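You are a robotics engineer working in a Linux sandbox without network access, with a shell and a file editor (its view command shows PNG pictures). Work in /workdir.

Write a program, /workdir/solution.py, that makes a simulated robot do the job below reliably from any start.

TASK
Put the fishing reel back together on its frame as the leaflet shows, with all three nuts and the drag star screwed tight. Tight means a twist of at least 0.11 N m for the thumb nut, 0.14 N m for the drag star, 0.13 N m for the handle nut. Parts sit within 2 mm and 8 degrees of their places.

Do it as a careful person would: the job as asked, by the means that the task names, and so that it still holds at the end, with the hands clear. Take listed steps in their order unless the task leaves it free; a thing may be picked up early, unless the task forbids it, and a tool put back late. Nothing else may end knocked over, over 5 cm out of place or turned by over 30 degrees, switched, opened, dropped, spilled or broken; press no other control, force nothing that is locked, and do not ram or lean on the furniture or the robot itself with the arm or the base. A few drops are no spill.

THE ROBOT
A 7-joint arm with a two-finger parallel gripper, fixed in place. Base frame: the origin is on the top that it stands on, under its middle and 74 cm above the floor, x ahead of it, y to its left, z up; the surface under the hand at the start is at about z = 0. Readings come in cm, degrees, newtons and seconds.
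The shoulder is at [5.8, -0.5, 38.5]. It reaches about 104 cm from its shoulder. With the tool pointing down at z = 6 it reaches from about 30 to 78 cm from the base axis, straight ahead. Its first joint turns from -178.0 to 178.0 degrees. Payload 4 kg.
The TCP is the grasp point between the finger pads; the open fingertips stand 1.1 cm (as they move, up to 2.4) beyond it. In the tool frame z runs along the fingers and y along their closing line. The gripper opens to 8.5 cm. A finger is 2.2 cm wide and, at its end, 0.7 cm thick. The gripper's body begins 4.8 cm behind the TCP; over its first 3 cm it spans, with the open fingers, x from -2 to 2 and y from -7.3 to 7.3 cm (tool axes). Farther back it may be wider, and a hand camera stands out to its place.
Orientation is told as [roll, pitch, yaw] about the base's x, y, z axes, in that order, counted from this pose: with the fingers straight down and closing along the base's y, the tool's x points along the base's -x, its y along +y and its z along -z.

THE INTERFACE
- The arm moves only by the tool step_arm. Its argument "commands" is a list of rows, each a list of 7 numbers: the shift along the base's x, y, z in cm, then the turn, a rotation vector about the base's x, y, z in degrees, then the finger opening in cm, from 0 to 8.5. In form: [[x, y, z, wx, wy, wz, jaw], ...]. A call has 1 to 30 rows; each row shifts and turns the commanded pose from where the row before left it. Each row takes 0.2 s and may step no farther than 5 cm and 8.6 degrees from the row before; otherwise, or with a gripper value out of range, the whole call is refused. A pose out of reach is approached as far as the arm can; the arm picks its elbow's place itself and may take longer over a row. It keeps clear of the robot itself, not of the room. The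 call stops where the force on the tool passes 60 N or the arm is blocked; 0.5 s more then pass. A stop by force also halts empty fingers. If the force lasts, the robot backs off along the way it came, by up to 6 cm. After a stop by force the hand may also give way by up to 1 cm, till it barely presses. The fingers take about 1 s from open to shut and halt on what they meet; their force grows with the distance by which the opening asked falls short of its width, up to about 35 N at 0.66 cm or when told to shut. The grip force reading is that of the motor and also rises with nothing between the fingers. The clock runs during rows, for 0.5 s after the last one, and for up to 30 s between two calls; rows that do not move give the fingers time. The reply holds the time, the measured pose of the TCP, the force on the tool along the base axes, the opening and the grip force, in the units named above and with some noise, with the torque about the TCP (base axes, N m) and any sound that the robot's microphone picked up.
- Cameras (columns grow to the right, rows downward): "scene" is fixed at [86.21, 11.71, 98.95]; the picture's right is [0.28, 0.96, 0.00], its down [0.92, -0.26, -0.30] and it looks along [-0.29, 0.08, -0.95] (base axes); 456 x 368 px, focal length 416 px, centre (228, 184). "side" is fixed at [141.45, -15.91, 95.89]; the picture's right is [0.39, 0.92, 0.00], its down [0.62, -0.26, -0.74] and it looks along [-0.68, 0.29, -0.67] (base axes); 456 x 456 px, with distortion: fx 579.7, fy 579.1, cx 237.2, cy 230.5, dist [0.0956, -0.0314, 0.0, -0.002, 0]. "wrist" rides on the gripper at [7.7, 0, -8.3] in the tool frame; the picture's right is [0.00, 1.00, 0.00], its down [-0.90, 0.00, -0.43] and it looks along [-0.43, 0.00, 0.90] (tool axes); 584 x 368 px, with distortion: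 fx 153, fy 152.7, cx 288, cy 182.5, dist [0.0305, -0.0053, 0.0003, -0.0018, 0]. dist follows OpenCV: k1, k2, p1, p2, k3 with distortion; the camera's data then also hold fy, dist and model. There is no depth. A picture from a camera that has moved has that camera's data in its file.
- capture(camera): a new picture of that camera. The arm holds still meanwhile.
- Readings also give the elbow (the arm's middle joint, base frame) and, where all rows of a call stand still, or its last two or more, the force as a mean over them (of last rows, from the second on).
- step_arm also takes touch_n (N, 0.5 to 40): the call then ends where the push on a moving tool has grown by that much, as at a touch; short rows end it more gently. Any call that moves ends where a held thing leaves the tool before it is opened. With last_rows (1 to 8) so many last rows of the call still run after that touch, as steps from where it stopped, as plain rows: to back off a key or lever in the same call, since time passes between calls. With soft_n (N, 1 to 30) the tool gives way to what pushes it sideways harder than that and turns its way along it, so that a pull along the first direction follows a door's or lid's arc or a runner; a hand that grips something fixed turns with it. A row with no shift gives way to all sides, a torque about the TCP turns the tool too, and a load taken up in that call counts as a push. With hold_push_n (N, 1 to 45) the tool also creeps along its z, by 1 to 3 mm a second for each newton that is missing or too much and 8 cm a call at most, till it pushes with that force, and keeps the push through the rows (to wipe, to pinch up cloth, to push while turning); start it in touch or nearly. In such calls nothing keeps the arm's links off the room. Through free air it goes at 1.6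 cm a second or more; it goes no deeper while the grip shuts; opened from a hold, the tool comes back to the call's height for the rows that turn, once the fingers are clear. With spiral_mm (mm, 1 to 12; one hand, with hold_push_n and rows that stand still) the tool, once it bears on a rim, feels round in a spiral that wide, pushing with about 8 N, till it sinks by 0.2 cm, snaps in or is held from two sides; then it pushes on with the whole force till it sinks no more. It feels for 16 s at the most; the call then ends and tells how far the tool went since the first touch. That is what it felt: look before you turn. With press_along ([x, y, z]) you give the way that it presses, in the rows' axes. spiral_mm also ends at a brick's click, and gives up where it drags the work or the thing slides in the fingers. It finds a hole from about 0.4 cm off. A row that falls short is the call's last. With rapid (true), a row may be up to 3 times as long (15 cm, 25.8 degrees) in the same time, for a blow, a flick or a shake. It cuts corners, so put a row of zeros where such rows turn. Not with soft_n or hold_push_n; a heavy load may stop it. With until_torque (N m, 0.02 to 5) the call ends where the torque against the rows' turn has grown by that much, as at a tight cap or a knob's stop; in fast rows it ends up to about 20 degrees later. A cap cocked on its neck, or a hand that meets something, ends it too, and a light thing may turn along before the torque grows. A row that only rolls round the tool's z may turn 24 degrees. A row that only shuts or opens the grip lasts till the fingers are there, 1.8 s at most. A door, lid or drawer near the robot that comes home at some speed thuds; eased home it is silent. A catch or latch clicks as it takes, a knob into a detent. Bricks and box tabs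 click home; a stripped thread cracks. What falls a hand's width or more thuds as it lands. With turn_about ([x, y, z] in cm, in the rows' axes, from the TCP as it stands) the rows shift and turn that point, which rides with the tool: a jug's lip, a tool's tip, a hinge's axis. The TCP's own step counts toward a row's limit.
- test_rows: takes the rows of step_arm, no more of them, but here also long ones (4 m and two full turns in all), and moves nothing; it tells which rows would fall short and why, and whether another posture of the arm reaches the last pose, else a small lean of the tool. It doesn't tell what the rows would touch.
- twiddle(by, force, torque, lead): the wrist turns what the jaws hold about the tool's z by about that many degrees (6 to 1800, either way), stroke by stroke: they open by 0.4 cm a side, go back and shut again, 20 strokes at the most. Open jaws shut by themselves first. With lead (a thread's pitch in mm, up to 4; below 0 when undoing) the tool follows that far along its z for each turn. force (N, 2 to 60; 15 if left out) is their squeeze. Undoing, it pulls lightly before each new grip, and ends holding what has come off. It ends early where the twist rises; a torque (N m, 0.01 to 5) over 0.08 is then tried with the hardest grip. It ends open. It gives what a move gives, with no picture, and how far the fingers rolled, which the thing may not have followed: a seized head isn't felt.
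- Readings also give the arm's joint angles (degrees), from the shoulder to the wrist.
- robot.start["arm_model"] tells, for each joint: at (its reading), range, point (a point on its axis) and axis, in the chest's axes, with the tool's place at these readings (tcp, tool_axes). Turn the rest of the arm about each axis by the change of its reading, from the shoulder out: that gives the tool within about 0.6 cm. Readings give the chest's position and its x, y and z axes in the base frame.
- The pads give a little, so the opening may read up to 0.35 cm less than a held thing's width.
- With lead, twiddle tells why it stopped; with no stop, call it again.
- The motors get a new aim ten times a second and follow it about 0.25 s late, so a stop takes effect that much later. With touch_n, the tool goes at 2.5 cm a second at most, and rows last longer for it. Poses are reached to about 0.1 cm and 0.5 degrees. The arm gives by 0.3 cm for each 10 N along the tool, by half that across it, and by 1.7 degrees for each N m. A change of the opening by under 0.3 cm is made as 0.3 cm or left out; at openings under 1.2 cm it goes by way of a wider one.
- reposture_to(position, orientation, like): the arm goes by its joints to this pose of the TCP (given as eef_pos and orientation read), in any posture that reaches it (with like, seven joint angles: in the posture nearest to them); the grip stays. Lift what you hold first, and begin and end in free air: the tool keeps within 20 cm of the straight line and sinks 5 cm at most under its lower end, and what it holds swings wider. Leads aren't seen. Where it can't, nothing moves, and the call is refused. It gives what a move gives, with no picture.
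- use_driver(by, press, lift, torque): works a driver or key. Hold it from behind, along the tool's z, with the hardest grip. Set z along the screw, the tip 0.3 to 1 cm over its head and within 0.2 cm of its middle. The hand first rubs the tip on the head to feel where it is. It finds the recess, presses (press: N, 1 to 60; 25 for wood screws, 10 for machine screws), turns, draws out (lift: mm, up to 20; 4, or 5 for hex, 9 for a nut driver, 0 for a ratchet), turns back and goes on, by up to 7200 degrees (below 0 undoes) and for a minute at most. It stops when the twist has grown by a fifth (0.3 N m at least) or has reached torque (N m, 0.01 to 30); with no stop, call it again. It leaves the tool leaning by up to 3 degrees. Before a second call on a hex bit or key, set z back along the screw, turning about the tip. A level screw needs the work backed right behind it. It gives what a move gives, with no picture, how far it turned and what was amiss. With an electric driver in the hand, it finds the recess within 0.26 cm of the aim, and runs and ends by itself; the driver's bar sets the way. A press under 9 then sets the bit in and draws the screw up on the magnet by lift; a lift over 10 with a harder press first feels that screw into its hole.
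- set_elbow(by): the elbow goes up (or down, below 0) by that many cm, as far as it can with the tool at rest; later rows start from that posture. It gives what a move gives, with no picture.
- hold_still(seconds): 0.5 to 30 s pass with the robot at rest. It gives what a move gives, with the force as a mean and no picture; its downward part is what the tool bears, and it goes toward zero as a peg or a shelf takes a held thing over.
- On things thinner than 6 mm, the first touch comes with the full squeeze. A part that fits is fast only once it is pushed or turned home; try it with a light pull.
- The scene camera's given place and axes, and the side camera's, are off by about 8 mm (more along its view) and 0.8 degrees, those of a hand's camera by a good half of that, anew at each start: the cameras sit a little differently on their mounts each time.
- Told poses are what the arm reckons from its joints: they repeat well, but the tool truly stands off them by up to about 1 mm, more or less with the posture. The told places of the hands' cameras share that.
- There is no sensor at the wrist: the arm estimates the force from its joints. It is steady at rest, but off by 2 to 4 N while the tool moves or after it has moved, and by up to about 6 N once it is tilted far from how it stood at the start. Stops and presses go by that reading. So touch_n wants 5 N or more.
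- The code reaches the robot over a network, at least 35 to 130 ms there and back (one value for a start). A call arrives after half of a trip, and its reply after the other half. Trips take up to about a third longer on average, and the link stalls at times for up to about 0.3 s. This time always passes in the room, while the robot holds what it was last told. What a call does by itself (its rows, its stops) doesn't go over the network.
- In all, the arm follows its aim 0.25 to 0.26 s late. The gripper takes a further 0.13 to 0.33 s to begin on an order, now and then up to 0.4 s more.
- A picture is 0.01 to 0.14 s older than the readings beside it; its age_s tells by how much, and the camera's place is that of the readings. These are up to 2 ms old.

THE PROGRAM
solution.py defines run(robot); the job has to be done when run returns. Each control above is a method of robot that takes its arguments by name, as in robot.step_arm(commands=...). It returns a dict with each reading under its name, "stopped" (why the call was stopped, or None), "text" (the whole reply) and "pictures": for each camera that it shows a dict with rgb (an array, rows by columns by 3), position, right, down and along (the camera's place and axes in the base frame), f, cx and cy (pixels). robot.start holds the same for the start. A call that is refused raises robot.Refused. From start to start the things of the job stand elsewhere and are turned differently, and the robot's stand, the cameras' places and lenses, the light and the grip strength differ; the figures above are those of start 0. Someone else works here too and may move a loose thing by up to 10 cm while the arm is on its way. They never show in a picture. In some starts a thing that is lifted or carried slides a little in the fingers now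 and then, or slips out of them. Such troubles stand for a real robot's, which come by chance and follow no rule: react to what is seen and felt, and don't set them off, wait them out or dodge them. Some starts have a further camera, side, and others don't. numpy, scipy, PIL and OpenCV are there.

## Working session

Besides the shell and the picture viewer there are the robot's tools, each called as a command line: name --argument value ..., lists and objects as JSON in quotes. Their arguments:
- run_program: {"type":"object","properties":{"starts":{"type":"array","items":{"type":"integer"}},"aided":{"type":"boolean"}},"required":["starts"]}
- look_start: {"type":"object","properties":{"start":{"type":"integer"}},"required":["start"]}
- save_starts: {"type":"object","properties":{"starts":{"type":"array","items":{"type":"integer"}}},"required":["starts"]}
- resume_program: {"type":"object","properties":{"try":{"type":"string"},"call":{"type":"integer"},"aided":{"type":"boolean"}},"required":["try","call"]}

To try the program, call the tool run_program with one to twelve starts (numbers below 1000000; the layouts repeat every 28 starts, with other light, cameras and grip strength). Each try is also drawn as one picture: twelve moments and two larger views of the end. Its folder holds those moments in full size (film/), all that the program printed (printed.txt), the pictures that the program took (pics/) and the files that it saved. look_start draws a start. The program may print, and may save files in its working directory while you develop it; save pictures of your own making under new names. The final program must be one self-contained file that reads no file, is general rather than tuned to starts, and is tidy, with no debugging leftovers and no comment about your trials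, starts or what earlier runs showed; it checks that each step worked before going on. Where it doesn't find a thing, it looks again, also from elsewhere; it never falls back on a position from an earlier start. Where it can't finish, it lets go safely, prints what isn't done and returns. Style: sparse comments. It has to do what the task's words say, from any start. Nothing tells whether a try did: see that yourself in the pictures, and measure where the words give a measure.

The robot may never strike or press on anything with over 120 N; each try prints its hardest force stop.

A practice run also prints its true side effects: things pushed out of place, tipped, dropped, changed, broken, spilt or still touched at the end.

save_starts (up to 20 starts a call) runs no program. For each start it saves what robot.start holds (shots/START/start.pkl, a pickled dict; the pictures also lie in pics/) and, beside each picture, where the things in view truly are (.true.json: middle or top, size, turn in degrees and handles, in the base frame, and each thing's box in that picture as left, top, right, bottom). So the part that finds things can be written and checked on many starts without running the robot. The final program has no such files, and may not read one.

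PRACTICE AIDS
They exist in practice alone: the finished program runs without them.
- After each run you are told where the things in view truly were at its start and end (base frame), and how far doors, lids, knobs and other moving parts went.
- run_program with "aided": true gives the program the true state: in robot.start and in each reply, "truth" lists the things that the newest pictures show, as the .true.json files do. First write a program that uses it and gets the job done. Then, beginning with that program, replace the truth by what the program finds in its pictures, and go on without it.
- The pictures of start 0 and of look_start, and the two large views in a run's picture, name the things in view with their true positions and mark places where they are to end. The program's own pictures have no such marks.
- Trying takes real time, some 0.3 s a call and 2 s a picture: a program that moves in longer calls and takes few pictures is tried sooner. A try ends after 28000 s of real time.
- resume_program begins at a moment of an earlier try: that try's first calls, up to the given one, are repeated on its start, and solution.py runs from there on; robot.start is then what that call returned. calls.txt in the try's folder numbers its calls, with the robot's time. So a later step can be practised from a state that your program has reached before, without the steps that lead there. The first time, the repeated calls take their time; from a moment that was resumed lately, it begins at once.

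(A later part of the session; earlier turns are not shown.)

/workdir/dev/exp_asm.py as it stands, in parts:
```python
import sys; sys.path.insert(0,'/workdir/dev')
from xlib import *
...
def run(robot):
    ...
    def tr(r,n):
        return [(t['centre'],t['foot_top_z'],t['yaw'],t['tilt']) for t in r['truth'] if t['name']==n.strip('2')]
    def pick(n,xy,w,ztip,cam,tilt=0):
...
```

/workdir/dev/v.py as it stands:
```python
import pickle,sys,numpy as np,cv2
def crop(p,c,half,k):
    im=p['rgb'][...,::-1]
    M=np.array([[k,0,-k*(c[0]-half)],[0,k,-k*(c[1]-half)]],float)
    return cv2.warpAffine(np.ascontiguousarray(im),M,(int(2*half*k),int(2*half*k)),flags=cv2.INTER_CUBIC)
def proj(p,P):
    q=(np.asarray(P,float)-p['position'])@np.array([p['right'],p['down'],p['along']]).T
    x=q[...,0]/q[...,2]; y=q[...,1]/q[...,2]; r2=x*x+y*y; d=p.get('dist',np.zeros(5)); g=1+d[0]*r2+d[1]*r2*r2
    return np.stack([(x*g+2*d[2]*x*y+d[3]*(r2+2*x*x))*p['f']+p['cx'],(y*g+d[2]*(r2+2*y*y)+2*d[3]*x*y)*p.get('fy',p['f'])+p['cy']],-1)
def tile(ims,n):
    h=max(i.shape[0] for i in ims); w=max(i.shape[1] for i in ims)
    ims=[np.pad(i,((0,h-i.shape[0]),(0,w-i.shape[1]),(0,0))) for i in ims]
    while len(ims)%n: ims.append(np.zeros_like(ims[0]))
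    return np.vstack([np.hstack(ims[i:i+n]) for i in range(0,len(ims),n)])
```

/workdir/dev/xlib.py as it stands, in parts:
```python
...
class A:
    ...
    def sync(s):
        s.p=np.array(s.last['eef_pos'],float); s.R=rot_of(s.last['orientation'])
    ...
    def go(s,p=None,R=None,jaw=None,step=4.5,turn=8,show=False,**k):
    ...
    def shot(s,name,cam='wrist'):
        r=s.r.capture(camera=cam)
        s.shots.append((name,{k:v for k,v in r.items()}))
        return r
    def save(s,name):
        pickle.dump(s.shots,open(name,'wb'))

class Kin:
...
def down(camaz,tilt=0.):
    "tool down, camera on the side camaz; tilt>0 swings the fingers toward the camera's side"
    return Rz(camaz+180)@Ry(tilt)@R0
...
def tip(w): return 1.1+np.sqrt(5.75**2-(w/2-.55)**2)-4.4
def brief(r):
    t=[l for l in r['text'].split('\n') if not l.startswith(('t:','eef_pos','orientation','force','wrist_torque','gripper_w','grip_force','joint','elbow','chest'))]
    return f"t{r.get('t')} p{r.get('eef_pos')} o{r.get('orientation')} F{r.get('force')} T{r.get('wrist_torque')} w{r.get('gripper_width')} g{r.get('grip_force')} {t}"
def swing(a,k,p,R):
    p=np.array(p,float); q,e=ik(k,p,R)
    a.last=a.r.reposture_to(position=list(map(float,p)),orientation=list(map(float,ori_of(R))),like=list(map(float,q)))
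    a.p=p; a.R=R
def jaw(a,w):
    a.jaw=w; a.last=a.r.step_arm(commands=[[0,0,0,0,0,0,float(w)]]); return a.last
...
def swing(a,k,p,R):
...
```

```bash
cd /workdir; cp solution.py dev/exp_asm.py; d=runs/009_start19; grep "touch foot" $d/log.txt | cut -c1-150; tail -3 $d/calls.txt; python3 - <<'EOF'
import sys; sys.path.insert(0,'dev')
from v import *
S=pickle.load(open('runs/009_start19/shots.pkl','rb'))
ims=[]
for n,r in S:
    if n.endswith(('over','in')):
        p=r['pictures']['wrist']; ims.append(crop(p,(288,195),85,360/170))
cv2.imwrite('pics/m.png',tile(ims,5))
EOF
```

```text
line spool touch foot 2.5 t24.8 p[39.97, 34.0, 10.95] o[0.0, -0.1, -180.0] F[0.6, 0.7, 2.3] T[-0.11, 0.01, 0.01] w0.78 g35.1 ["stopped in row 19: the 
bridge plate touch foot 10.81 t50.2 p[40.18, 31.26, 14.46] o[-0.6, 0.0, 179.9] F[1.8, -1.2, -1.8] T[0.21, -0.35, -0.11] w0.81 g34.7 ["stopped in row 9
pinion touch foot 8.89 t77.3 p[39.99, 33.99, 11.53] o[0.0, -0.2, -90.0] F[-0.7, -2.7, 1.4] T[0.54, -0.21, 0.04] w1.52 g34.5 ["stopped in row 8: the fo
main gear touch foot 13.05 t103.4 p[39.95, 31.18, 15.56] o[-0.1, 0.2, -90.1] F[0.1, 0.6, 2.1] T[0.0, -0.03, 0.02] w3.4 g35.1 ["stopped in row 10: the 
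main gear touch foot 9.07 t123.9 p[39.84, 31.25, 11.58] o[0.3, 0.0, -89.8] F[0.0, -0.5, 0.5] T[0.05, -0.11, -0.03] w3.37 g35.5 ["stopped in row 3: the
drag washer touch foot 10.14 t163.6 p[39.98, 31.49, 12.51] o[0.2, -25.0, -90.2] F[0.8, -1.7, 2.2] T[0.4, 0.26, 0.13] w2.81 g35.3 ["stopped in row 18: 
drag washer touch foot 10.14 t181.9 p[39.88, 31.6, 12.51] o[0.0, -25.0, -90.3] F[2.6, 0.1, 0.7] T[0.08, 0.26, -0.09] w2.81 g34.6 ["stopped in row 3: t
drag washer touch foot 10.14 t191.2 p[39.98, 31.36, 12.51] o[0.1, -23.1, -89.6] F[2.5, -0.2, 0.0] T[0.11, 0.37, 0.08] w2.81 g34.4 ["stopped in row 2: 
drag sleeve touch foot 10.44 t218.4 p[39.97, 31.23, 13.69] o[0.1, 0.1, -90.1] F[0.4, -2.8, 0.9] T[0.36, 0.05, 0.16] w1.29 g35.1 ["stopped in row 17: t
drag sleeve touch foot 10.44 t227.8 p[39.97, 30.97, 13.69] o[0.8, 1.8, -90.5] F[-0.4, -1.3, 0.7] T[0.34, -0.21, -0.05] w1.29 g35.0 ["stopped in row 3:
drag sleeve touch foot 10.41 t246.1 p[39.83, 31.11, 13.66] o[0.8, 1.7, -90.8] F[0.0, -0.4, 0.6] T[0.07, 0.04, -0.05] w1.29 g34.4 ["stopped in row 3: t
side cover touch foot 9.2 t279.6 p[40.02, 34.03, 14.24] o[-0.1, 0.1, -0.1] F[-0.2, -1.7, 1.1] T[0.07, -0.13, 0.06] w1.81 g34.5 ["stopped in row 21: th
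134 298.4 s step_arm
135 299.6 s step_arm
136 299.7 s capture
```

View /workdir/pics/m.png

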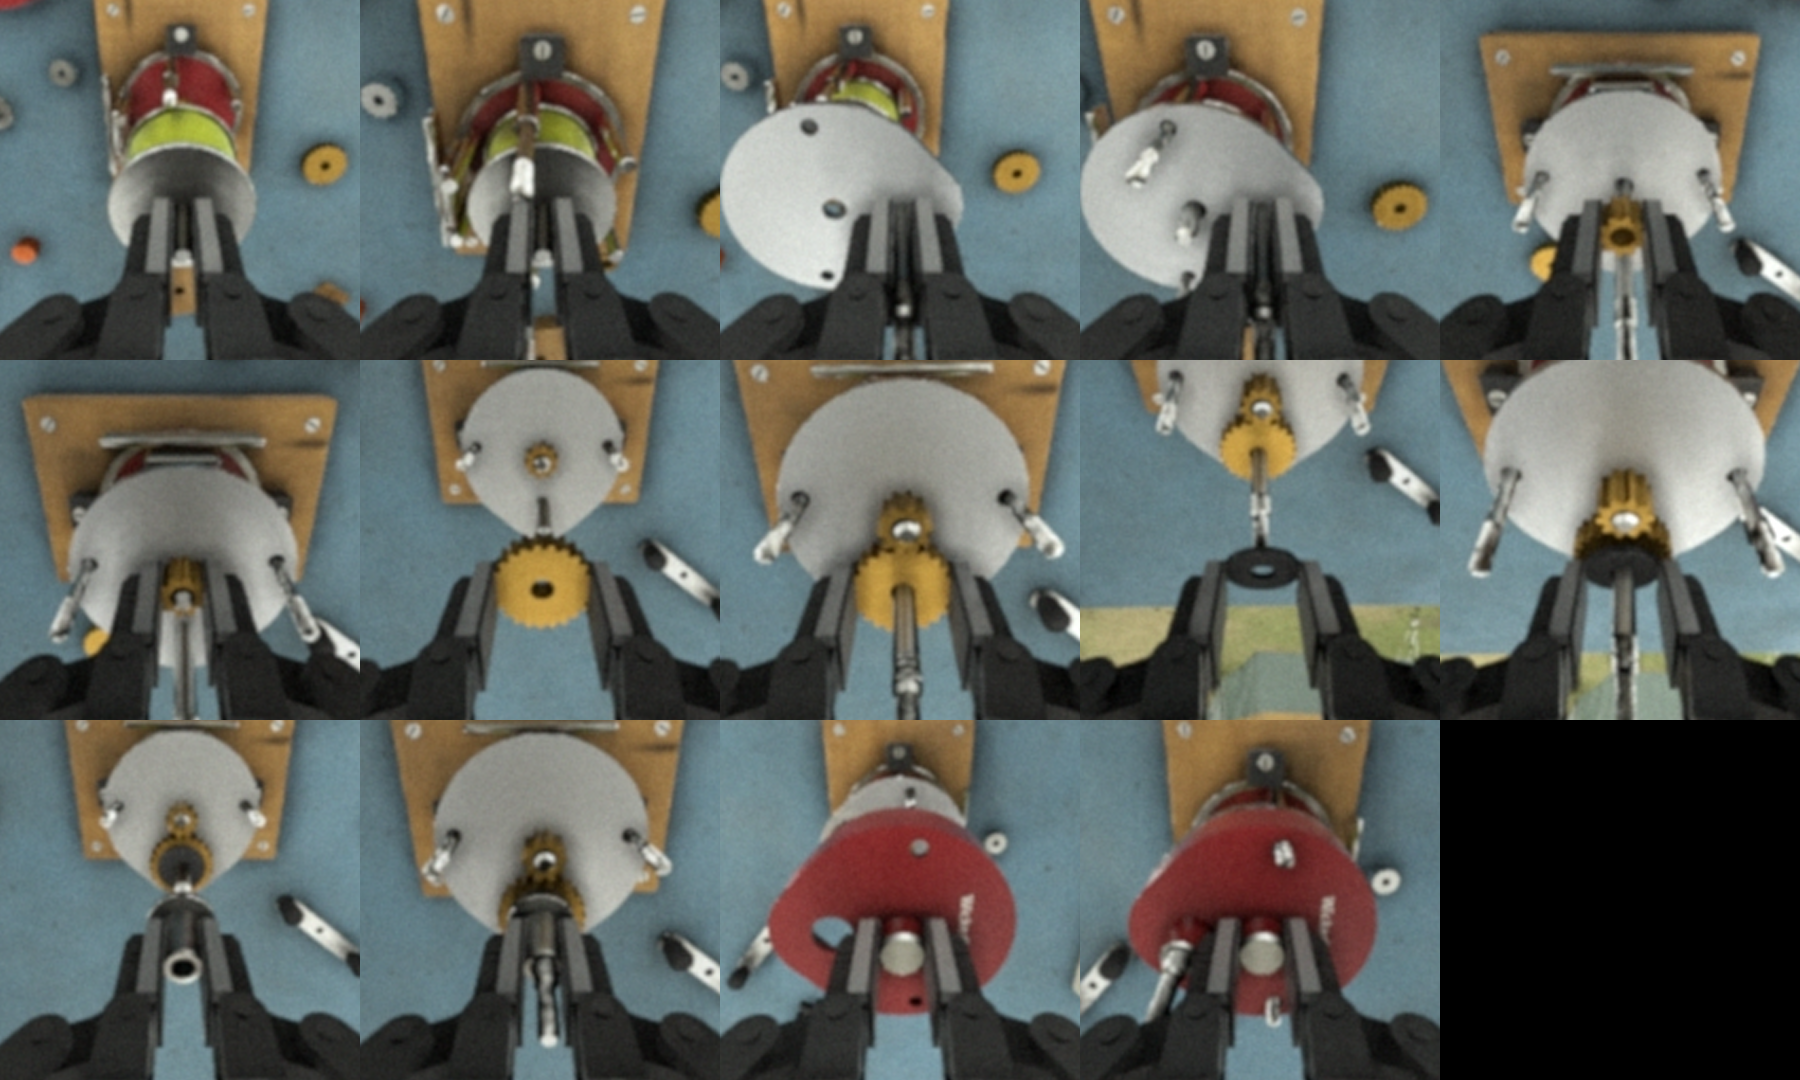

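```bash
cd /workdir; cat > solution.py <<'EOF'
import sys; sys.path.insert(0,'/workdir/dev')
from xlib import *
LOG=open('log.txt','w')
def log(*a): print(*a,file=LOG,flush=True)
def run(robot):
    a=A(robot); k=Kin(pickle.load(open('/workdir/shots/19/start.pkl','rb'))); log(robot.start.keys())
    F=np.array([40.0,34.0])
    def tr(r,n):
        return [(t['centre'],t['foot_top_z'],t['yaw'],t['tilt']) for t in r['truth'] if t['name']==n.strip('2') and t['centre'][2]>2]
    def pick(n,xy,w,ztip,cam):
        R=down(cam); p=np.r_[xy,ztip+tip(w)]
        swing(a,k,[p[0],p[1],22],R); jaw(a,min(8.5,w+1.2))
        a.go(p+[0,0,4],R); a.shot(n+':pre'); a.go(p,R,step=1)
        jaw(a,0); log(n,'grip',brief(a.last))
        a.go([p[0],p[1],22])
        return p-np.r_[xy,0]
    def put(n,xy,off,z0,z1,R):
        p=np.r_[xy,0]+off
        swing(a,k,[p[0],p[1],22],R); a.go(p+[0,0,z0+.6],R); r=a.shot(n+':over'); log(n,'over',brief(a.last),tr(r,n))
        a.go(p+[0,0,z1-.5],R,step=.3,touch_n=8); log(n,'touch foot',round(a.last['eef_pos'][2]-off[2],2),brief(a.last))
        r=a.shot(n+':in'); log(n,'in',tr(r,n))
    def screw(n,by,lead,torque,count,force=15):
        for i in range(count):
            a.last=robot.twiddle(by=by,force=force,torque=torque,lead=lead); a.sync(); log(n,'tw',brief(a.last),a.last['joint angles'])
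            r=a.shot(n+':tw'); log('   ',tr(r,n))
            if a.last['stopped'] or 'twist' in a.last['text']: break
        a.jaw=a.last['gripper_width']; a.go([a.p[0],a.p[1],22]); r=a.shot(n+':done'); log(n,'done',tr(r,n))
    try:
        n='thumb nut'; off=pick(n,[57,30.9],1.8,.25,30); put(n,F+[3.55,.62],off,12.8,11.3,down(90)); screw(n,360,.8,.16,9)
        n='thumb nut2'; off=pick(n,[42.5,42.7],1.8,.25,90); put(n,F+[-3.55,.62],off,12.8,11.3,down(90)); screw(n,1800,.8,.16,2)
        n='drag star'; off=pick(n,[64.7,23.9],4.2,.2,-19); put(n,F+[0,-2.8],off,15.8,13,down(90)); screw(n,360,1,.2,8)
    finally:
        a.save('shots.pkl')
EOF
```

```text
(no output)
```

resume_program --try "runs/009_start19" --call 135 --aided true

```text
start 19: the program ran to its end; ended at 705 s after 60 calls; force stops 0; side effects: none; picture: runs/010_start19/film.png
truly, at the start (base frame, cm): line spool middle [20.0, 34.0, 4.6], turned 12.0 degrees; bridge plate middle [2.6, 42.6, 3.7], turned 116.0 degrees; pinion middle [30.6, 29.3, 0.7], turned 97.0 degrees; main gear middle [34.5, 21.5, 0.5], turned -74.0 degrees; drag washer middle [17.4, 18.0, 1.7], turned -37.0 degrees; drag sleeve middle [39.0, 49.0, 1.4], turned -22.0 degrees; side cover middle [51.3, 46.3, 1.9], turned 163.0 degrees; paddle handle middle [53.8, 19.9, 1.6], turned 141.0 degrees; thumb nut middle [42.5, 42.7, 0.8], turned 83.0 degrees; thumb nut middle [57.0, 30.9, 0.8], turned 56.0 degrees; drag star middle [64.7, 23.9, 0.5], turned 161.0 degrees; handle nut middle [25.2, 49.0, 0.9], turned -29.0 degrees; spool block middle [20.0, 34.0, 0.7], turned 12.0 degrees; leaflet middle [40.0, 63.9, 13.3], turned 0.0 degrees; washer peg middle [17.4, 18.0, 1.1], turned -37.0 degrees
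truly, at the end (base frame, cm): line spool middle [40.0, 34.0, 6.6], turned -48.0 degrees; bridge plate middle [40.0, 33.6, 12.1], turned 1.0 degrees; pinion middle [39.9, 34.0, 9.6], turned -173.0 degrees; main gear middle [40.0, 31.3, 9.4], turned 19.0 degrees; drag washer middle [40.0, 31.3, 10.1], turned -5.0 degrees; drag sleeve middle [34.1, 50.2, 1.0], turned -1.0 degrees; side cover middle [40.0, 33.6, 10.8], turned 1.0 degrees; paddle handle middle [53.8, 19.9, 1.6], turned 141.0 degrees; thumb nut middle [36.5, 34.6, 12.1], turned 20.0 degrees; thumb nut middle [45.7, 39.1, 2.9], turned 166.0 degrees; drag star middle [40.0, 31.3, 13.5], turned -89.0 degrees; handle nut middle [25.2, 49.0, 0.9], turned -29.0 degrees; spool block middle [20.0, 34.0, 0.7], turned 12.0 degrees; washer peg middle [17.4, 18.0, 1.1], turned -37.0 degrees; leaflet middle [40.0, 63.9, 13.3], turned 0.0 degrees
```

```bash
cd /workdir; d=$(ls -d runs/* | tail -1); sed "s/the force on the tool changed.*got/TOUCH/; s/\['mean force[^]]*\]'//" $d/log.txt | cut -c1-420
```

```text
dict_keys(['stopped', 'text', 't', 'eef_pos', 'orientation', 'force', 'wrist_torque', 'gripper_width', 'grip_force', 'joint angles', 'elbow', "joints allow a turn about the tool's z of", 'chest position', 'chest axes', 'truth', 'pictures', 'arm_model'])
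thumb nut grip t310.0 p[56.98, 30.92, 2.65] o[0.0, 0.0, -150.1] F[-0.2, -1.4, -0.5] T[0.32, -0.06, -0.01] w1.78 g34.6 ]
thumb nut over t315.7 p[43.53, 34.59, 16.04] o[0.1, 0.0, -89.8] F[-1.5, -2.1, 0.5] T[0.46, -0.17, 0.16] w1.7 g35.2 [] [([43.5, 34.7, 14.2], [13.4, 14.9], 123.0, 0)]
thumb nut touch foot 12.94 t317.3 p[43.56, 34.62, 15.63] o[0.1, -0.1, -89.8] F[0.4, -2.3, 0.6] T[0.36, 0.08, 0.02] w1.7 g34.2 ["stopped in row 5: TOUCH"]
thumb nut in [([43.5, 34.7, 13.8], [13.0, 14.5], 123.0, 0)]
thumb nut tw t339.8 p[43.38, 34.67, 15.75] o[-0.2, -0.2, 89.8] F[-1.6, -0.7, -0.3] T[0.15, -0.25, 0.04] w2.63 g0.1 , 'fingers rolled: 360.0', 'strokes: 3'] [63.6, 46.9, 34.9, 93.3, -32.9, 50.2, -106.0]
    [([43.2, 34.8, 13.6], [12.7, 14.6], 122.0, 8)]
thumb nut tw t372.0 p[43.32, 34.81, 15.92] o[-0.4, -0.1, 90.3] F[-0.3, -2.2, 1.4] T[0.44, -0.04, 0.0] w2.63 g0.0 , 'fingers rolled: 360.0', 'strokes: 3'] [61.1, 45.5, 29.9, 93.1, -28.1, 48.6, -109.6]
    [([43.2, 34.9, 13.6], [12.7, 14.5], 126.0, 8)]
thumb nut tw t404.1 p[43.16, 34.86, 16.04] o[-1.0, -0.2, 90.3] F[1.3, -0.6, 1.6] T[0.22, 0.16, 0.11] w2.63 g0.0 , 'fingers rolled: 360.0', 'strokes: 3'] [60.9, 44.9, 28.7, 93.7, -26.8, 47.5, -110.8]
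    [([43.1, 35.1, 13.6], [12.7, 14.5], 125.0, 8)]
thumb nut tw t423.9 p[43.23, 34.86, 15.72] o[0.1, 0.9, -150.0] F[-0.6, -1.1, 0.1] T[0.19, -0.15, -0.03] w0.0 g28.6 , 'fingers rolled: 60.0', 'strokes: 1', 'stopped: the grip shut on nothing'] [40.8, 43.2, -3.9, 92.8, 4.3, 43.3, -16.7]
    [([43.0, 36.7, 12.2], [11.0, 13.3], 39.0, 90)]
thumb nut done [([43.0, 36.7, 12.2], [11.0, 13.3], 39.0, 90)]
thumb nut2 grip t434.4 p[42.51, 42.8, 2.9] o[0.0, -0.4, -90.0] F[0.3, 0.0, 5.1] T[-0.03, 0.03, -0.04] w1.78 g34.7 , 'heard: thud']
thumb nut2 over t438.8 p[36.43, 34.59, 16.12] o[0.1, 0.0, -90.0] F[-1.7, -3.3, -0.2] T[0.37, -0.26, 0.0] w1.7 g35.1 [] [([36.4, 34.5, 14.0], [13.2, 14.7], 87.0, 1), ([45.7, 39.1, 2.9], [1.6, 4.1], 166.0, 90)]
thumb nut2 touch foot 12.02 t441.0 p[36.48, 34.66, 14.71] o[0.0, -0.1, -90.1] F[-2.3, -2.3, 1.1] T[0.5, -0.34, -0.02] w1.7 g35.0 ["stopped in row 8: TOUCH"]
thumb nut2 in [([36.5, 34.6, 12.5], [11.8, 13.3], 88.0, 0), ([45.7, 39.1, 2.9], [1.6, 4.1], 166.0, 90)]
thumb nut2 tw t504.8 p[36.49, 34.55, 14.54] o[0.2, -0.9, 20.3] F[-0.2, -0.2, 2.3] T[0.14, -0.13, -0.07] w2.63 g0.1 , 'fingers rolled: 970.0', 'strokes: 6'] [78.6, 47.6, 47.5, 105.0, -46.8, 48.2, -167.1]
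    [([36.5, 34.6, 12.3], [11.6, 13.1], -160.0, 0), ([45.7, 39.1, 2.9], [1.6, 4.1], 166.0, 90)]
thumb nut2 tw t576.5 p[36.47, 34.58, 14.44] o[-0.4, -0.9, 19.9] F[-1.7, -0.6, -0.2] T[0.12, -0.33, 0.07] w2.63 g0.0 , 'fingers rolled: 900.0', 'strokes: 6'] [78.8, 47.8, 47.3, 104.7, -46.0, 48.0, -168.6]
    [([36.5, 34.6, 12.1], [11.4, 12.9], 20.0, 0), ([45.7, 39.1, 2.9], [1.6, 4.1], 166.0, 90)]
thumb nut2 done [([36.5, 34.6, 12.1], [11.4, 12.9], 20.0, 0), ([45.7, 39.1, 2.9], [1.6, 4.1], 166.0, 90)]
drag star grip t591.1 p[64.71, 23.92, 2.41] o[0.0, 0.0, 160.9] F[-1.4, -2.7, 0.2] T[0.39, -0.23, 0.11] w4.14 g34.4 ]
drag star over t600.2 p[40.0, 31.25, 18.84] o[0.1, 0.0, -90.1] F[0.0, 0.5, 0.5] T[-0.03, 0.0, 0.13] w4.14 g33.8 [] [([40.0, 31.3, 16.9], [16.4, 17.3], -90.0, 0)]
drag star touch foot 13.38 t603.6 p[39.98, 31.22, 15.82] o[0.2, -0.1, -90.1] F[-0.1, -0.2, -0.9] T[0.06, -0.11, 0.05] w4.14 g34.8 ["stopped in row 14: TOUCH"]
drag star in [([40.0, 31.3, 13.9], [13.4, 14.3], -90.0, 0)]
drag star tw t626.6 p[40.01, 31.22, 15.68] o[0.3, -0.3, 90.2] F[-0.2, -1.7, 0.1] T[0.26, -0.14, 0.13] w6.14 g0.0 , 'fingers rolled: 360.0', 'strokes: 3'] [65.8, 43.2, 36.7, 103.2, -35.4, 45.8, -100.7]
    [([40.0, 31.3, 13.7], [13.3, 14.2], -90.0, 0)]
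drag star tw t660.4 p[40.01, 31.23, 15.7] o[0.1, -1.0, 90.4] F[1.0, -2.3, -0.9] T[0.34, 0.08, 0.04] w6.14 g0.0 , 'fingers rolled: 360.0', 'strokes: 3'] [62.0, 41.4, 30.7, 103.7, -31.1, 42.9, -104.0]
    [([40.0, 31.3, 13.6], [13.2, 14.1], -89.0, 0)]
drag star tw t703.7 p[39.88, 31.24, 15.67] o[-0.7, -0.3, 151.8] F[-1.9, -2.3, 0.7] T[0.38, -0.35, 0.08] w6.14 g0.0 , 'fingers rolled: 323.0', 'strokes: 4', 'stopped: the twist at the wrist rose to the torque asked for'] [50.4, 38.9, 12.4, 103.4, -13.4, 38.6, -58.4]
    [([40.0, 31.3, 13.5], [13.0, 13.9], -89.0, 0)]
drag star done [([40.0, 31.3, 13.5], [13.0, 13.9], -89.0, 0)]
```

View /workdir/runs/010_start19/film.png

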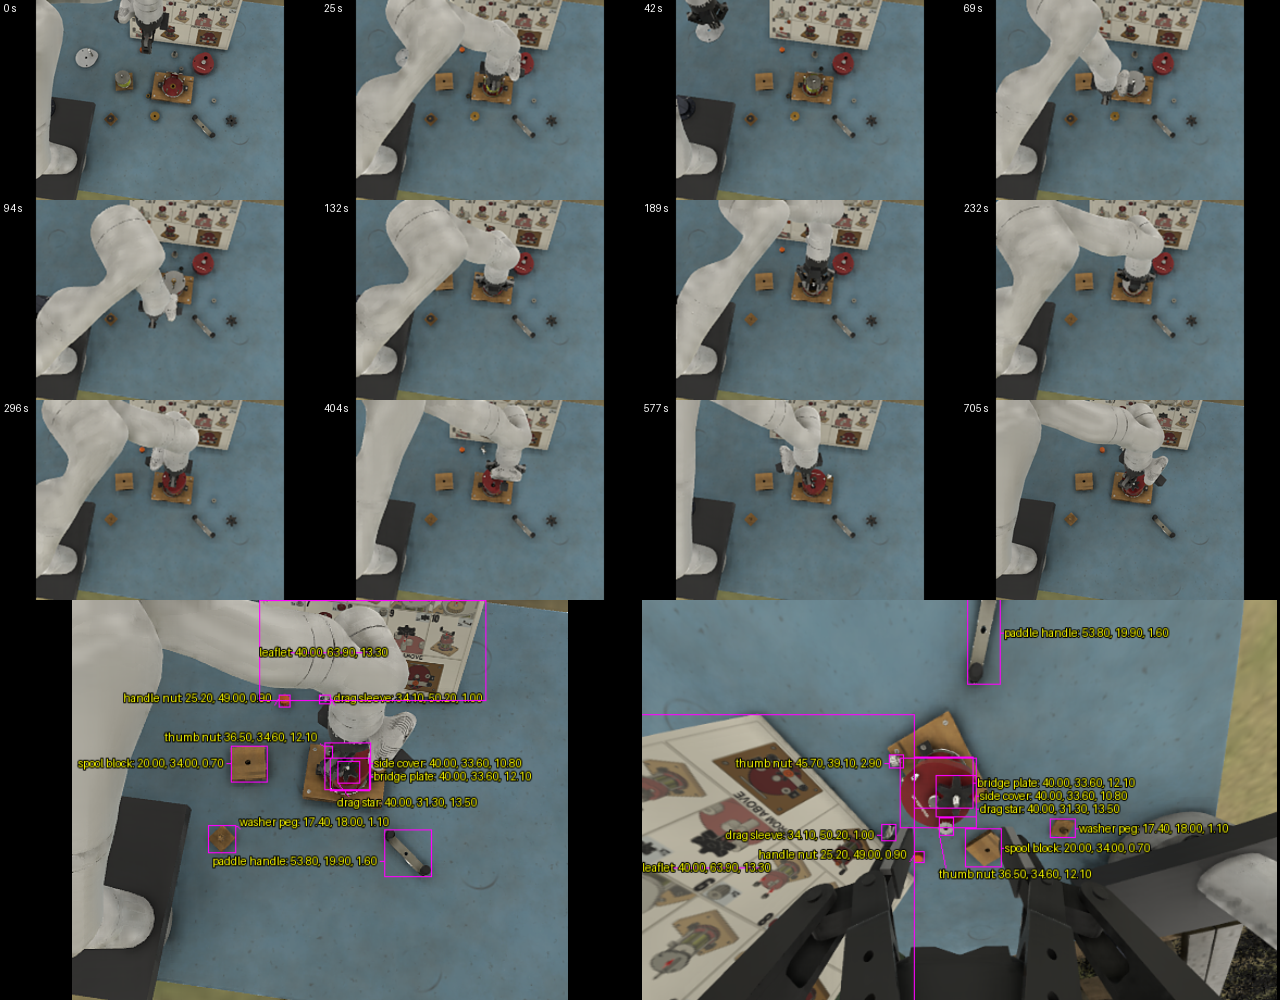

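```bash
cd /workdir; python3 - <<'EOF'
import sys; sys.path.insert(0,'dev')
from v import *
S=pickle.load(open('runs/010_start19/shots.pkl','rb'))
for n,r in S: print(n,[(t['centre'],t['tilt']) for t in r['truth'] if t['name']=='drag sleeve'],end='; ')
EOF
head -3 runs/010_start19/calls.txt; ls runs/010_start19
```

```text
thumb nut:pre [([34.1, 50.2, 1.0], 105)]; thumb nut:over [([34.1, 50.2, 1.0], 105)]; thumb nut:in [([34.1, 50.2, 1.0], 105)]; thumb nut:tw [([34.1, 50.2, 1.0], 105)]; thumb nut:tw [([34.1, 50.2, 1.0], 105)]; thumb nut:tw [([34.1, 50.2, 1.0], 105)]; thumb nut:tw [([34.1, 50.2, 1.0], 105)]; thumb nut:done [([34.1, 50.2, 1.0], 105)]; thumb nut2:pre [([34.1, 50.2, 1.0], 105)]; thumb nut2:over [([34.1, 50.2, 1.0], 105)]; thumb nut2:in [([34.1, 50.2, 1.0], 105)]; thumb nut2:tw [([34.1, 50.2, 1.0], 105)]; thumb nut2:tw [([34.1, 50.2, 1.0], 105)]; thumb nut2:done [([34.1, 50.2, 1.0], 105)]; drag star:pre [([34.1, 50.2, 1.0], 105)]; drag star:over [([34.1, 50.2, 1.0], 105)]; drag star:in [([34.1, 50.2, 1.0], 105)]; drag star:tw [([34.1, 50.2, 1.0], 105)]; drag star:tw [([34.1, 50.2, 1.0], 105)]; drag star:tw [([34.1, 50.2, 1.0], 105)]; drag star:done [([34.1, 50.2, 1.0], 105)]; 1 1.0 s step_arm
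2 8.4 s reposture_to
3 10.1 s step_arm
calls.txt
film
film.png
log.txt
pics
printed.txt
shots.pkl
solution.py
```

```bash
cd /workdir; for d in runs/005* runs/009* runs/010*; do stat -c '%y %n' $d/solution.py $d/printed.txt $d/shots.pkl $d/film; done; python3 - <<'EOF'
import sys; sys.path.insert(0,'dev')
from v import *
import glob
fs=sorted(glob.glob('runs/010_start19/film/*'))
print(fs)
S=pickle.load(open('runs/010_start19/shots.pkl','rb'))
ims=[]
for n,r in S:
    if n.endswith(('over','in','done')):
        p=r['pictures']['wrist']; ims.append(crop(p,(288,195),70,360/140))
cv2.imwrite('pics/m.png',tile(ims,5))
EOF
diff <(head -135 runs/009_start19/calls.txt) <(head -135 runs/010_start19/calls.txt) | head -20
```

```text
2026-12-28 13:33:45.970393710 +0000 runs/005_start13/solution.py
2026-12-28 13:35:13.569914068 +0000 runs/005_start13/printed.txt
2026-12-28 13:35:15.645913974 +0000 runs/005_start13/shots.pkl
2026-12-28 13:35:22.121913684 +0000 runs/005_start13/film
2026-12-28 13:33:53.952801400 +0000 runs/005_start19/solution.py
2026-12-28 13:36:03.953940585 +0000 runs/005_start19/printed.txt
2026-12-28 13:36:37.609910293 +0000 runs/005_start19/shots.pkl
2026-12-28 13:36:46.241909906 +0000 runs/005_start19/film
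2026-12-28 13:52:29.426259638 +0000 runs/009_start19/solution.py
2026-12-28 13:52:29.703372418 +0000 runs/009_start19/printed.txt
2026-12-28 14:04:09.489836109 +0000 runs/009_start19/shots.pkl
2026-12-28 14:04:26.533835344 +0000 runs/009_start19/film
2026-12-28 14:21:27.607053813 +0000 runs/010_start19/solution.py
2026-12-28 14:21:27.865505562 +0000 runs/010_start19/printed.txt
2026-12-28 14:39:32.497740767 +0000 runs/010_start19/shots.pkl
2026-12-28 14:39:57.817739630 +0000 runs/010_start19/film
['runs/010_start19/film/00_0s.png', 'runs/010_start19/film/01_25s.png', 'runs/010_start19/film/02_42s.png', 'runs/010_start19/film/03_69s.png', 'runs/010_start19/film/04_94s.png', 'runs/010_start19/film/05_132s.png', 'runs/010_start19/film/06_189s.png', 'runs/010_start19/film/07_232s.png', 'runs/010_start19/film/08_296s.png', 'runs/010_start19/film/09_404s.png', 'runs/010_start19/film/10_577s.png', 'runs/010_start19/film/11_705s.png']
19,135c19,135
< 19 29.7 s step_arm
< 20 31.4 s step_arm
< 21 33.2 s step_arm
< 22 34.4 s set_elbow
< 23 35.6 s step_arm
< 24 37.2 s step_arm
< 25 37.3 s capture
< 26 38.7 s step_arm
< 27 40.0 s step_arm
< 28 41.0 s step_arm
< 29 41.1 s capture
< 30 42.8 s step_arm
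< 31 46.4 s reposture_to
< 32 47.7 s step_arm
< 33 47.8 s capture
< 34 50.2 s step_arm
< 35 55.5 s step_arm
< 36 55.6 s capture
< 37 56.8 s step_arm
```

View /workdir/pics/m.png

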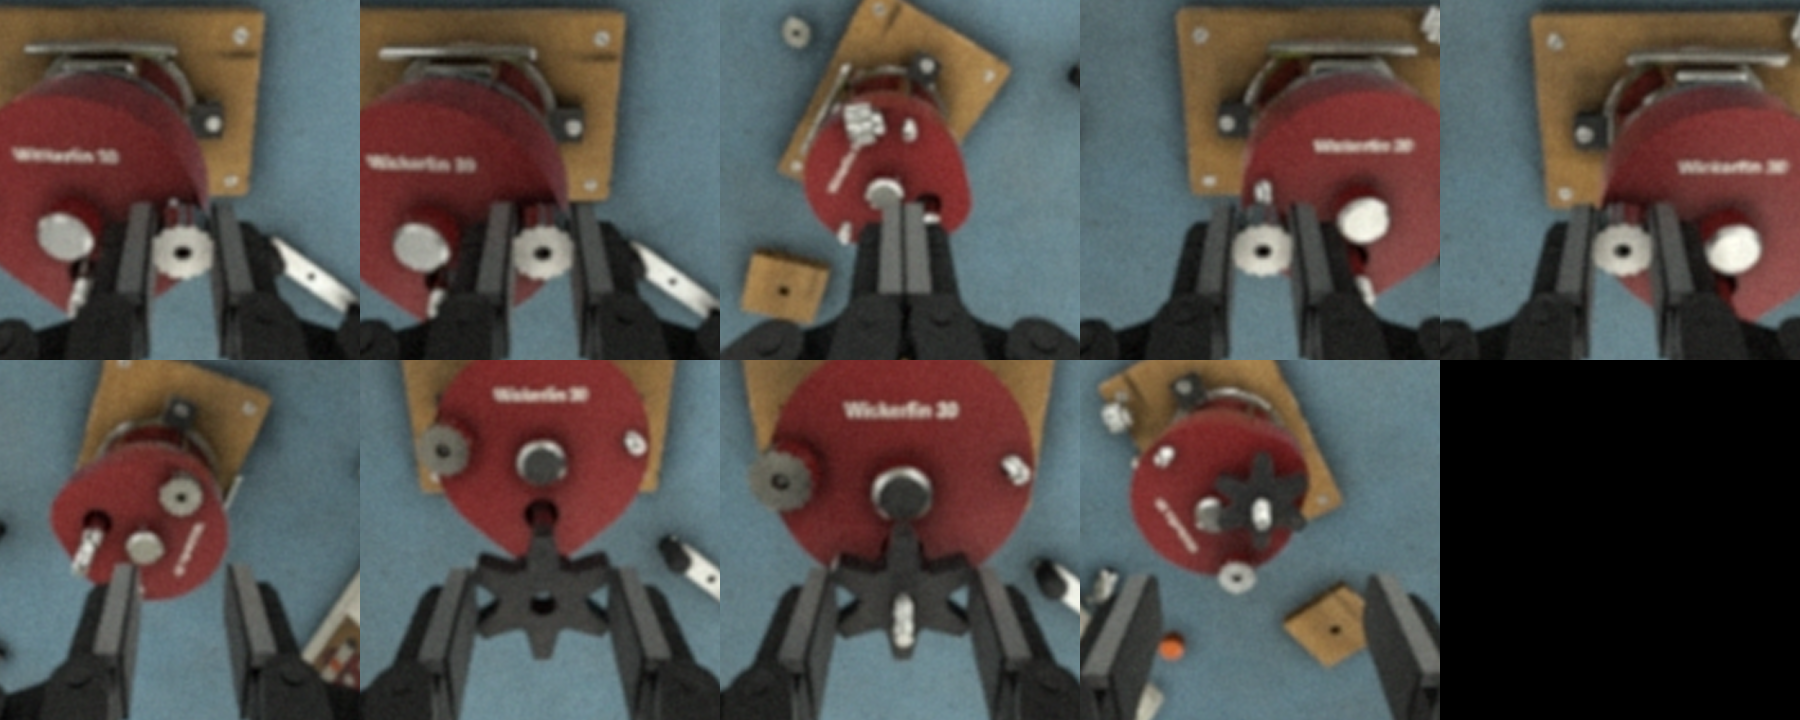

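```bash
cd /workdir; python3 - <<'EOF'
s=open('solution.py').read()
i=s.index("    try:")
s=s[:i]+'''    def curve(n,w,steps,d):
        a.go([a.p[0],a.p[1],a.p[2]],jaw=0); a.sync()
        r=robot.hold_still(seconds=.5); log(n,'rest',brief(r))
        for i in range(steps):
            a.last=robot.step_arm(commands=[[0,0,0,0,0,-d,0]]); r=a.shot('c') if i%3==2 else None
            log('  ',i,a.last['orientation'][2],a.last['wrist_torque'][2],a.last['gripper_width'],brief(a.last).split(' g')[-1],tr(r,n) if r else '')
            if 'crack' in a.last['text']: break
        a.sync(); jaw(a,w+1)
    def screw2(n,lead,torque,w,steps=0):
        for i in range(4):
            a.last=robot.twiddle(by=1800,force=15,torque=torque,lead=lead); a.sync(); log(n,'tw',brief(a.last),a.last['joint angles'])
            r=a.shot(n+':tw'); log('   ',tr(r,n),tr(r,'paddle handle'))
            if a.last['stopped']: break
        a.jaw=a.last['gripper_width']
        if steps: curve(n,w,steps,2.)
        a.go([a.p[0],a.p[1],22]); r=a.shot(n+':done'); log(n,'done',tr(r,n),tr(r,'paddle handle'))
    def spiral(n,off):
        a.last=robot.step_arm(commands=[[0,0,0,0,0,0,0]]*3,hold_push_n=6,spiral_mm=3); a.sync(); r=a.shot('s'); log(n,'spiral foot',round(a.last['eef_pos'][2]-off[2],2),brief(a.last),tr(r,n))
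    try:
        n='drag star'; off=pick(n,[64.7,23.9],4.2,.2,-19); put(n,F+[0,-2.75],off,15.8,13,down(90)); screw2(n,1.25,.22,5,0)
        n='paddle handle'; off=pick(n,[53.8,19.9],1.9,.08,141-180); put(n,F+[0,-2.75],off,15.8,13.6,down(0)); jaw(a,3); a.go([a.p[0],a.p[1],22]); r=a.shot(n+':done'); log(n,'done',tr(r,n))
        n='handle nut'; off=pick(n,[25.2,49],2.1,.3,68); put(n,F+[0,-2.75],off,15.8,14,down(90))
        if a.last['eef_pos'][2]-off[2]>15.4: spiral(n,off)
        screw2(n,1.,.2,2.1,15)
        n='thumb nut'; off=pick(n,[57,30.9],1.8,.25,30); put(n,F+[-3.55,.8],off,13,11.3,down(90))
        if a.last['eef_pos'][2]-off[2]>12.4: spiral(n,off)
    finally:
        a.save('shots.pkl')
'''
open('solution.py','w').write(s)
EOF
```

```text
(no output)
```

resume_program --try "runs/009_start19" --call 135 --aided true

```text
start 19: the program ran to its end; ended at 510 s after 84 calls; force stops 1, the hardest at 63 N; side effects: surf nut is still touched; surf crank is still touched; picture: runs/011_start19/film.png
truly, at the start (base frame, cm): line spool middle [20.0, 34.0, 4.6], turned 12.0 degrees; bridge plate middle [2.6, 42.6, 3.7], turned 116.0 degrees; pinion middle [30.6, 29.3, 0.7], turned 97.0 degrees; main gear middle [34.5, 21.5, 0.5], turned -74.0 degrees; drag washer middle [17.4, 18.0, 1.7], turned -37.0 degrees; drag sleeve middle [39.0, 49.0, 1.4], turned -22.0 degrees; side cover middle [51.3, 46.3, 1.9], turned 163.0 degrees; paddle handle middle [53.8, 19.9, 1.6], turned 141.0 degrees; thumb nut middle [42.5, 42.7, 0.8], turned 83.0 degrees; thumb nut middle [57.0, 30.9, 0.8], turned 56.0 degrees; drag star middle [64.7, 23.9, 0.5], turned 161.0 degrees; handle nut middle [25.2, 49.0, 0.9], turned -29.0 degrees; spool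 block middle [20.0, 34.0, 0.7], turned 12.0 degrees; leaflet middle [40.0, 63.9, 13.3], turned 0.0 degrees; washer peg middle [17.4, 18.0, 1.1], turned -37.0 degrees
truly, at the end (base frame, cm): line spool middle [40.0, 34.0, 6.6], turned -48.0 degrees; bridge plate middle [39.9, 33.7, 12.1], turned 0.0 degrees; drag sleeve middle [34.1, 50.2, 1.0], turned -1.0 degrees; side cover middle [40.0, 33.9, 11.9], turned 4.0 degrees; paddle handle middle [39.9, 31.5, 15.9], turned 131.0 degrees; thumb nut middle [42.5, 42.7, 0.8], turned 83.0 degrees; thumb nut middle [36.7, 35.4, 18.2], turned 125.0 degrees; drag star middle [39.9, 31.4, 13.9], turned -61.0 degrees; handle nut middle [39.8, 31.4, 15.8], turned 155.0 degrees; spool block middle [20.0, 34.0, 0.7], turned 12.0 degrees; leaflet middle [40.0, 63.9, 13.3], turned 0.0 degrees; washer peg middle [17.4, 18.0, 1.1], turned -37.0 degrees
```

```bash
cd /workdir; d=$(ls -d runs/* | tail -1); sed "s/the force on the tool changed.*got/TOUCH/; s/\['mean force[^]]*\]'//" $d/log.txt | tail -n +2 | cut -c1-330
```

```text
drag star grip t312.8 p[64.71, 23.91, 2.44] o[-0.1, 0.0, 161.0] F[-0.3, -1.6, 0.6] T[0.3, -0.04, 0.06] w4.22 g34.3 ]
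drag star over t320.4 p[40.02, 31.22, 18.8] o[0.0, 0.0, -90.0] F[-1.5, -1.2, -0.3] T[0.28, -0.31, 0.16] w4.22 g34.5 [] [([40.0, 31.3, 16.8], [16.3, 17.3], -89.0, 0)]
drag star touch foot 13.66 t323.4 p[39.99, 31.24, 16.1] o[0.0, 0.0, -90.0] F[-0.4, -1.9, 0.8] T[0.35, -0.03, 0.12] w4.22 g34.0 ["stopped in row 12: TOUCH"]
drag star in [([40.0, 31.3, 14.1], [13.6, 14.6], -89.0, 1)]
drag star tw t353.3 p[39.94, 31.22, 16.13] o[-0.3, 0.0, 164.9] F[-0.6, -0.3, 0.2] T[0.22, -0.08, 0.0] w6.1 g0.0 , 'fingers rolled: 279.0', 'strokes: 4', 'stopped: the twist at the wrist rose to the torque asked for'] [56.3, 39.4, 21.1, 103.1, -20.6, 41.1, -39.0]
    [([40.0, 31.2, 13.9], [13.4, 14.3], -15.0, 0)] []
drag star done [([40.0, 31.2, 13.9], [13.4, 14.3], -15.0, 0)] []
paddle handle grip t362.4 p[53.8, 19.91, 2.51] o[0.1, -0.1, 141.1] F[-0.7, -1.4, 0.3] T[0.33, -0.2, 0.16] w1.78 g34.0 ]
paddle handle over t366.4 p[40.02, 31.24, 18.88] o[-0.1, 0.0, -180.0] F[1.3, -1.0, 0.8] T[0.21, 0.1, 0.02] w1.78 g35.0 [] [([40.0, 31.3, 17.9], [16.4, 19.5], -180.0, 0)]
paddle handle touch foot 14.29 t369.3 p[40.0, 31.23, 16.81] o[0.0, 0.0, -180.0] F[0.5, -0.9, 0.4] T[0.22, 0.13, 0.07] w1.78 g34.5 ["stopped in row 11: TOUCH"]
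paddle handle in [([40.0, 31.3, 15.9], [14.3, 17.4], -180.0, 0)]
paddle handle done [([40.0, 31.3, 15.9], [14.3, 17.4], -180.0, 0)]
handle nut grip t380.0 p[25.23, 49.03, 2.73] o[0.0, 0.0, -112.2] F[0.1, -1.3, 0.5] T[0.19, 0.03, 0.02] w2.07 g34.9 ]
handle nut over t387.2 p[39.98, 31.23, 19.13] o[0.0, 0.0, -90.3] F[0.4, -0.6, -1.0] T[0.13, -0.01, -0.11] w2.07 g34.5 [] [([40.0, 31.3, 17.3], [16.4, 18.2], -7.0, 0)]
handle nut touch foot 15.01 t389.4 p[40.05, 31.28, 17.74] o[0.0, 0.0, -90.3] F[-1.0, -1.9, 0.3] T[0.24, -0.22, 0.16] w2.07 g34.7 ["stopped in row 8: TOUCH"]
handle nut in [([40.0, 31.3, 15.9], [15.0, 16.8], -8.0, 0)]
handle nut tw t459.8 p[39.81, 31.12, 17.56] o[-0.2, -0.3, 150.6] F[-1.0, -1.2, -0.8] T[0.32, -0.17, -0.08] w3.11 g0.1 , 'fingers rolled: 834.0', 'strokes: 7', 'stopped: the twist at the wrist rose to the torque asked for'] [52.9, 37.2, 16.0, 102.5, -14.9, 42.3, -58.3]
    [([40.0, 31.1, 15.7], [14.8, 16.6], -168.0, 1)] [([39.9, 31.2, 15.9], [14.3, 17.5], 169.0, 1)]
handle nut rest t462.3 p[39.83, 31.13, 17.57] o[-0.3, -0.3, 150.6] F[-0.2, -0.7, -0.3] T[0.27, -0.21, -0.1] w2.04 g35.0 ]
   0 149.0 -0.01 2.04 34.6 [] 
   1 146.9 0.05 2.04 34.9 [] 
   2 144.9 -0.03 2.04 34.6 [] [([39.9, 31.1, 15.7], [14.8, 16.6], -174.0, 1)]
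   3 142.9 -0.08 2.04 34.6 [] 
   4 140.8 -0.06 2.04 34.4 [] 
   5 138.8 -0.11 2.04 34.6 [] [([39.9, 31.1, 15.7], [14.8, 16.6], -180.0, 1)]
   6 136.8 0.0 2.04 34.5 [] 
   7 134.8 0.06 2.04 35.1 [] 
   8 132.8 0.01 2.04 34.3 [] [([39.9, 31.1, 15.7], [14.8, 16.6], 174.0, 1)]
   9 131.2 0.04 2.04 35.2 [] 
   10 128.9 -0.06 2.04 35.0 [] 
   11 127.1 -0.06 2.04 34.6 [] [([39.9, 31.1, 15.7], [14.8, 16.6], 168.0, 2)]
   12 124.9 -0.01 2.04 34.9 [] 
   13 122.9 0.02 2.04 34.1 [] 
   14 121.0 -0.03 2.04 34.4 [] [([39.9, 31.1, 15.7], [14.8, 16.6], 162.0, 1)]
handle nut done [([39.9, 31.3, 15.7], [14.8, 16.6], 162.0, 0)] [([40.0, 31.4, 15.8], [14.3, 17.4], 139.0, 0)]
thumb nut grip t486.6 p[57.05, 30.95, 2.71] o[0.0, -0.2, -150.2] F[0.7, -0.7, 0.6] T[0.26, 0.09, 0.0] w1.78 g35.2 ]
thumb nut over t492.2 p[36.85, 35.43, 19.15] o[0.9, 0.8, -90.5] F[-5.1, -5.2, 51.5] T[0.01, -0.07, -0.23] w1.78 g34.7 [] [([36.9, 35.4, 18.0], [17.3, 18.8], 125.0, 1)]
thumb nut touch foot 16.65 t493.5 p[36.9, 35.42, 19.34] o[0.9, 0.8, -90.7] F[-1.4, -3.7, 7.1] T[0.07, -0.15, -0.19] w1.66 g34.4 ['stops so far: 1, the hardest at 63 N', 'stopped in row 3: the force on the tool passed its limit at 63 N (the readings are from after the stop); the commanded pose is now the measured one']
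thumb nut in [([36.9, 35.4, 18.2], [17.5, 19.0], 125.0, 1)]
thumb nut spiral foot 16.67 t510.3 p[36.68, 35.45, 19.36] o[0.9, 0.5, -91.3] F[-0.5, -4.6, 8.3] T[0.15, -0.23, -0.07] w1.66 g34.4 , 'the tool went since the first touch: [-0.24, 0.02, 0.0]', 'stops so far: 1, the hardest at 63 N'] [([36.7, 35.4, 18.2], [17.4, 19.0], 125.0, 2)]
```

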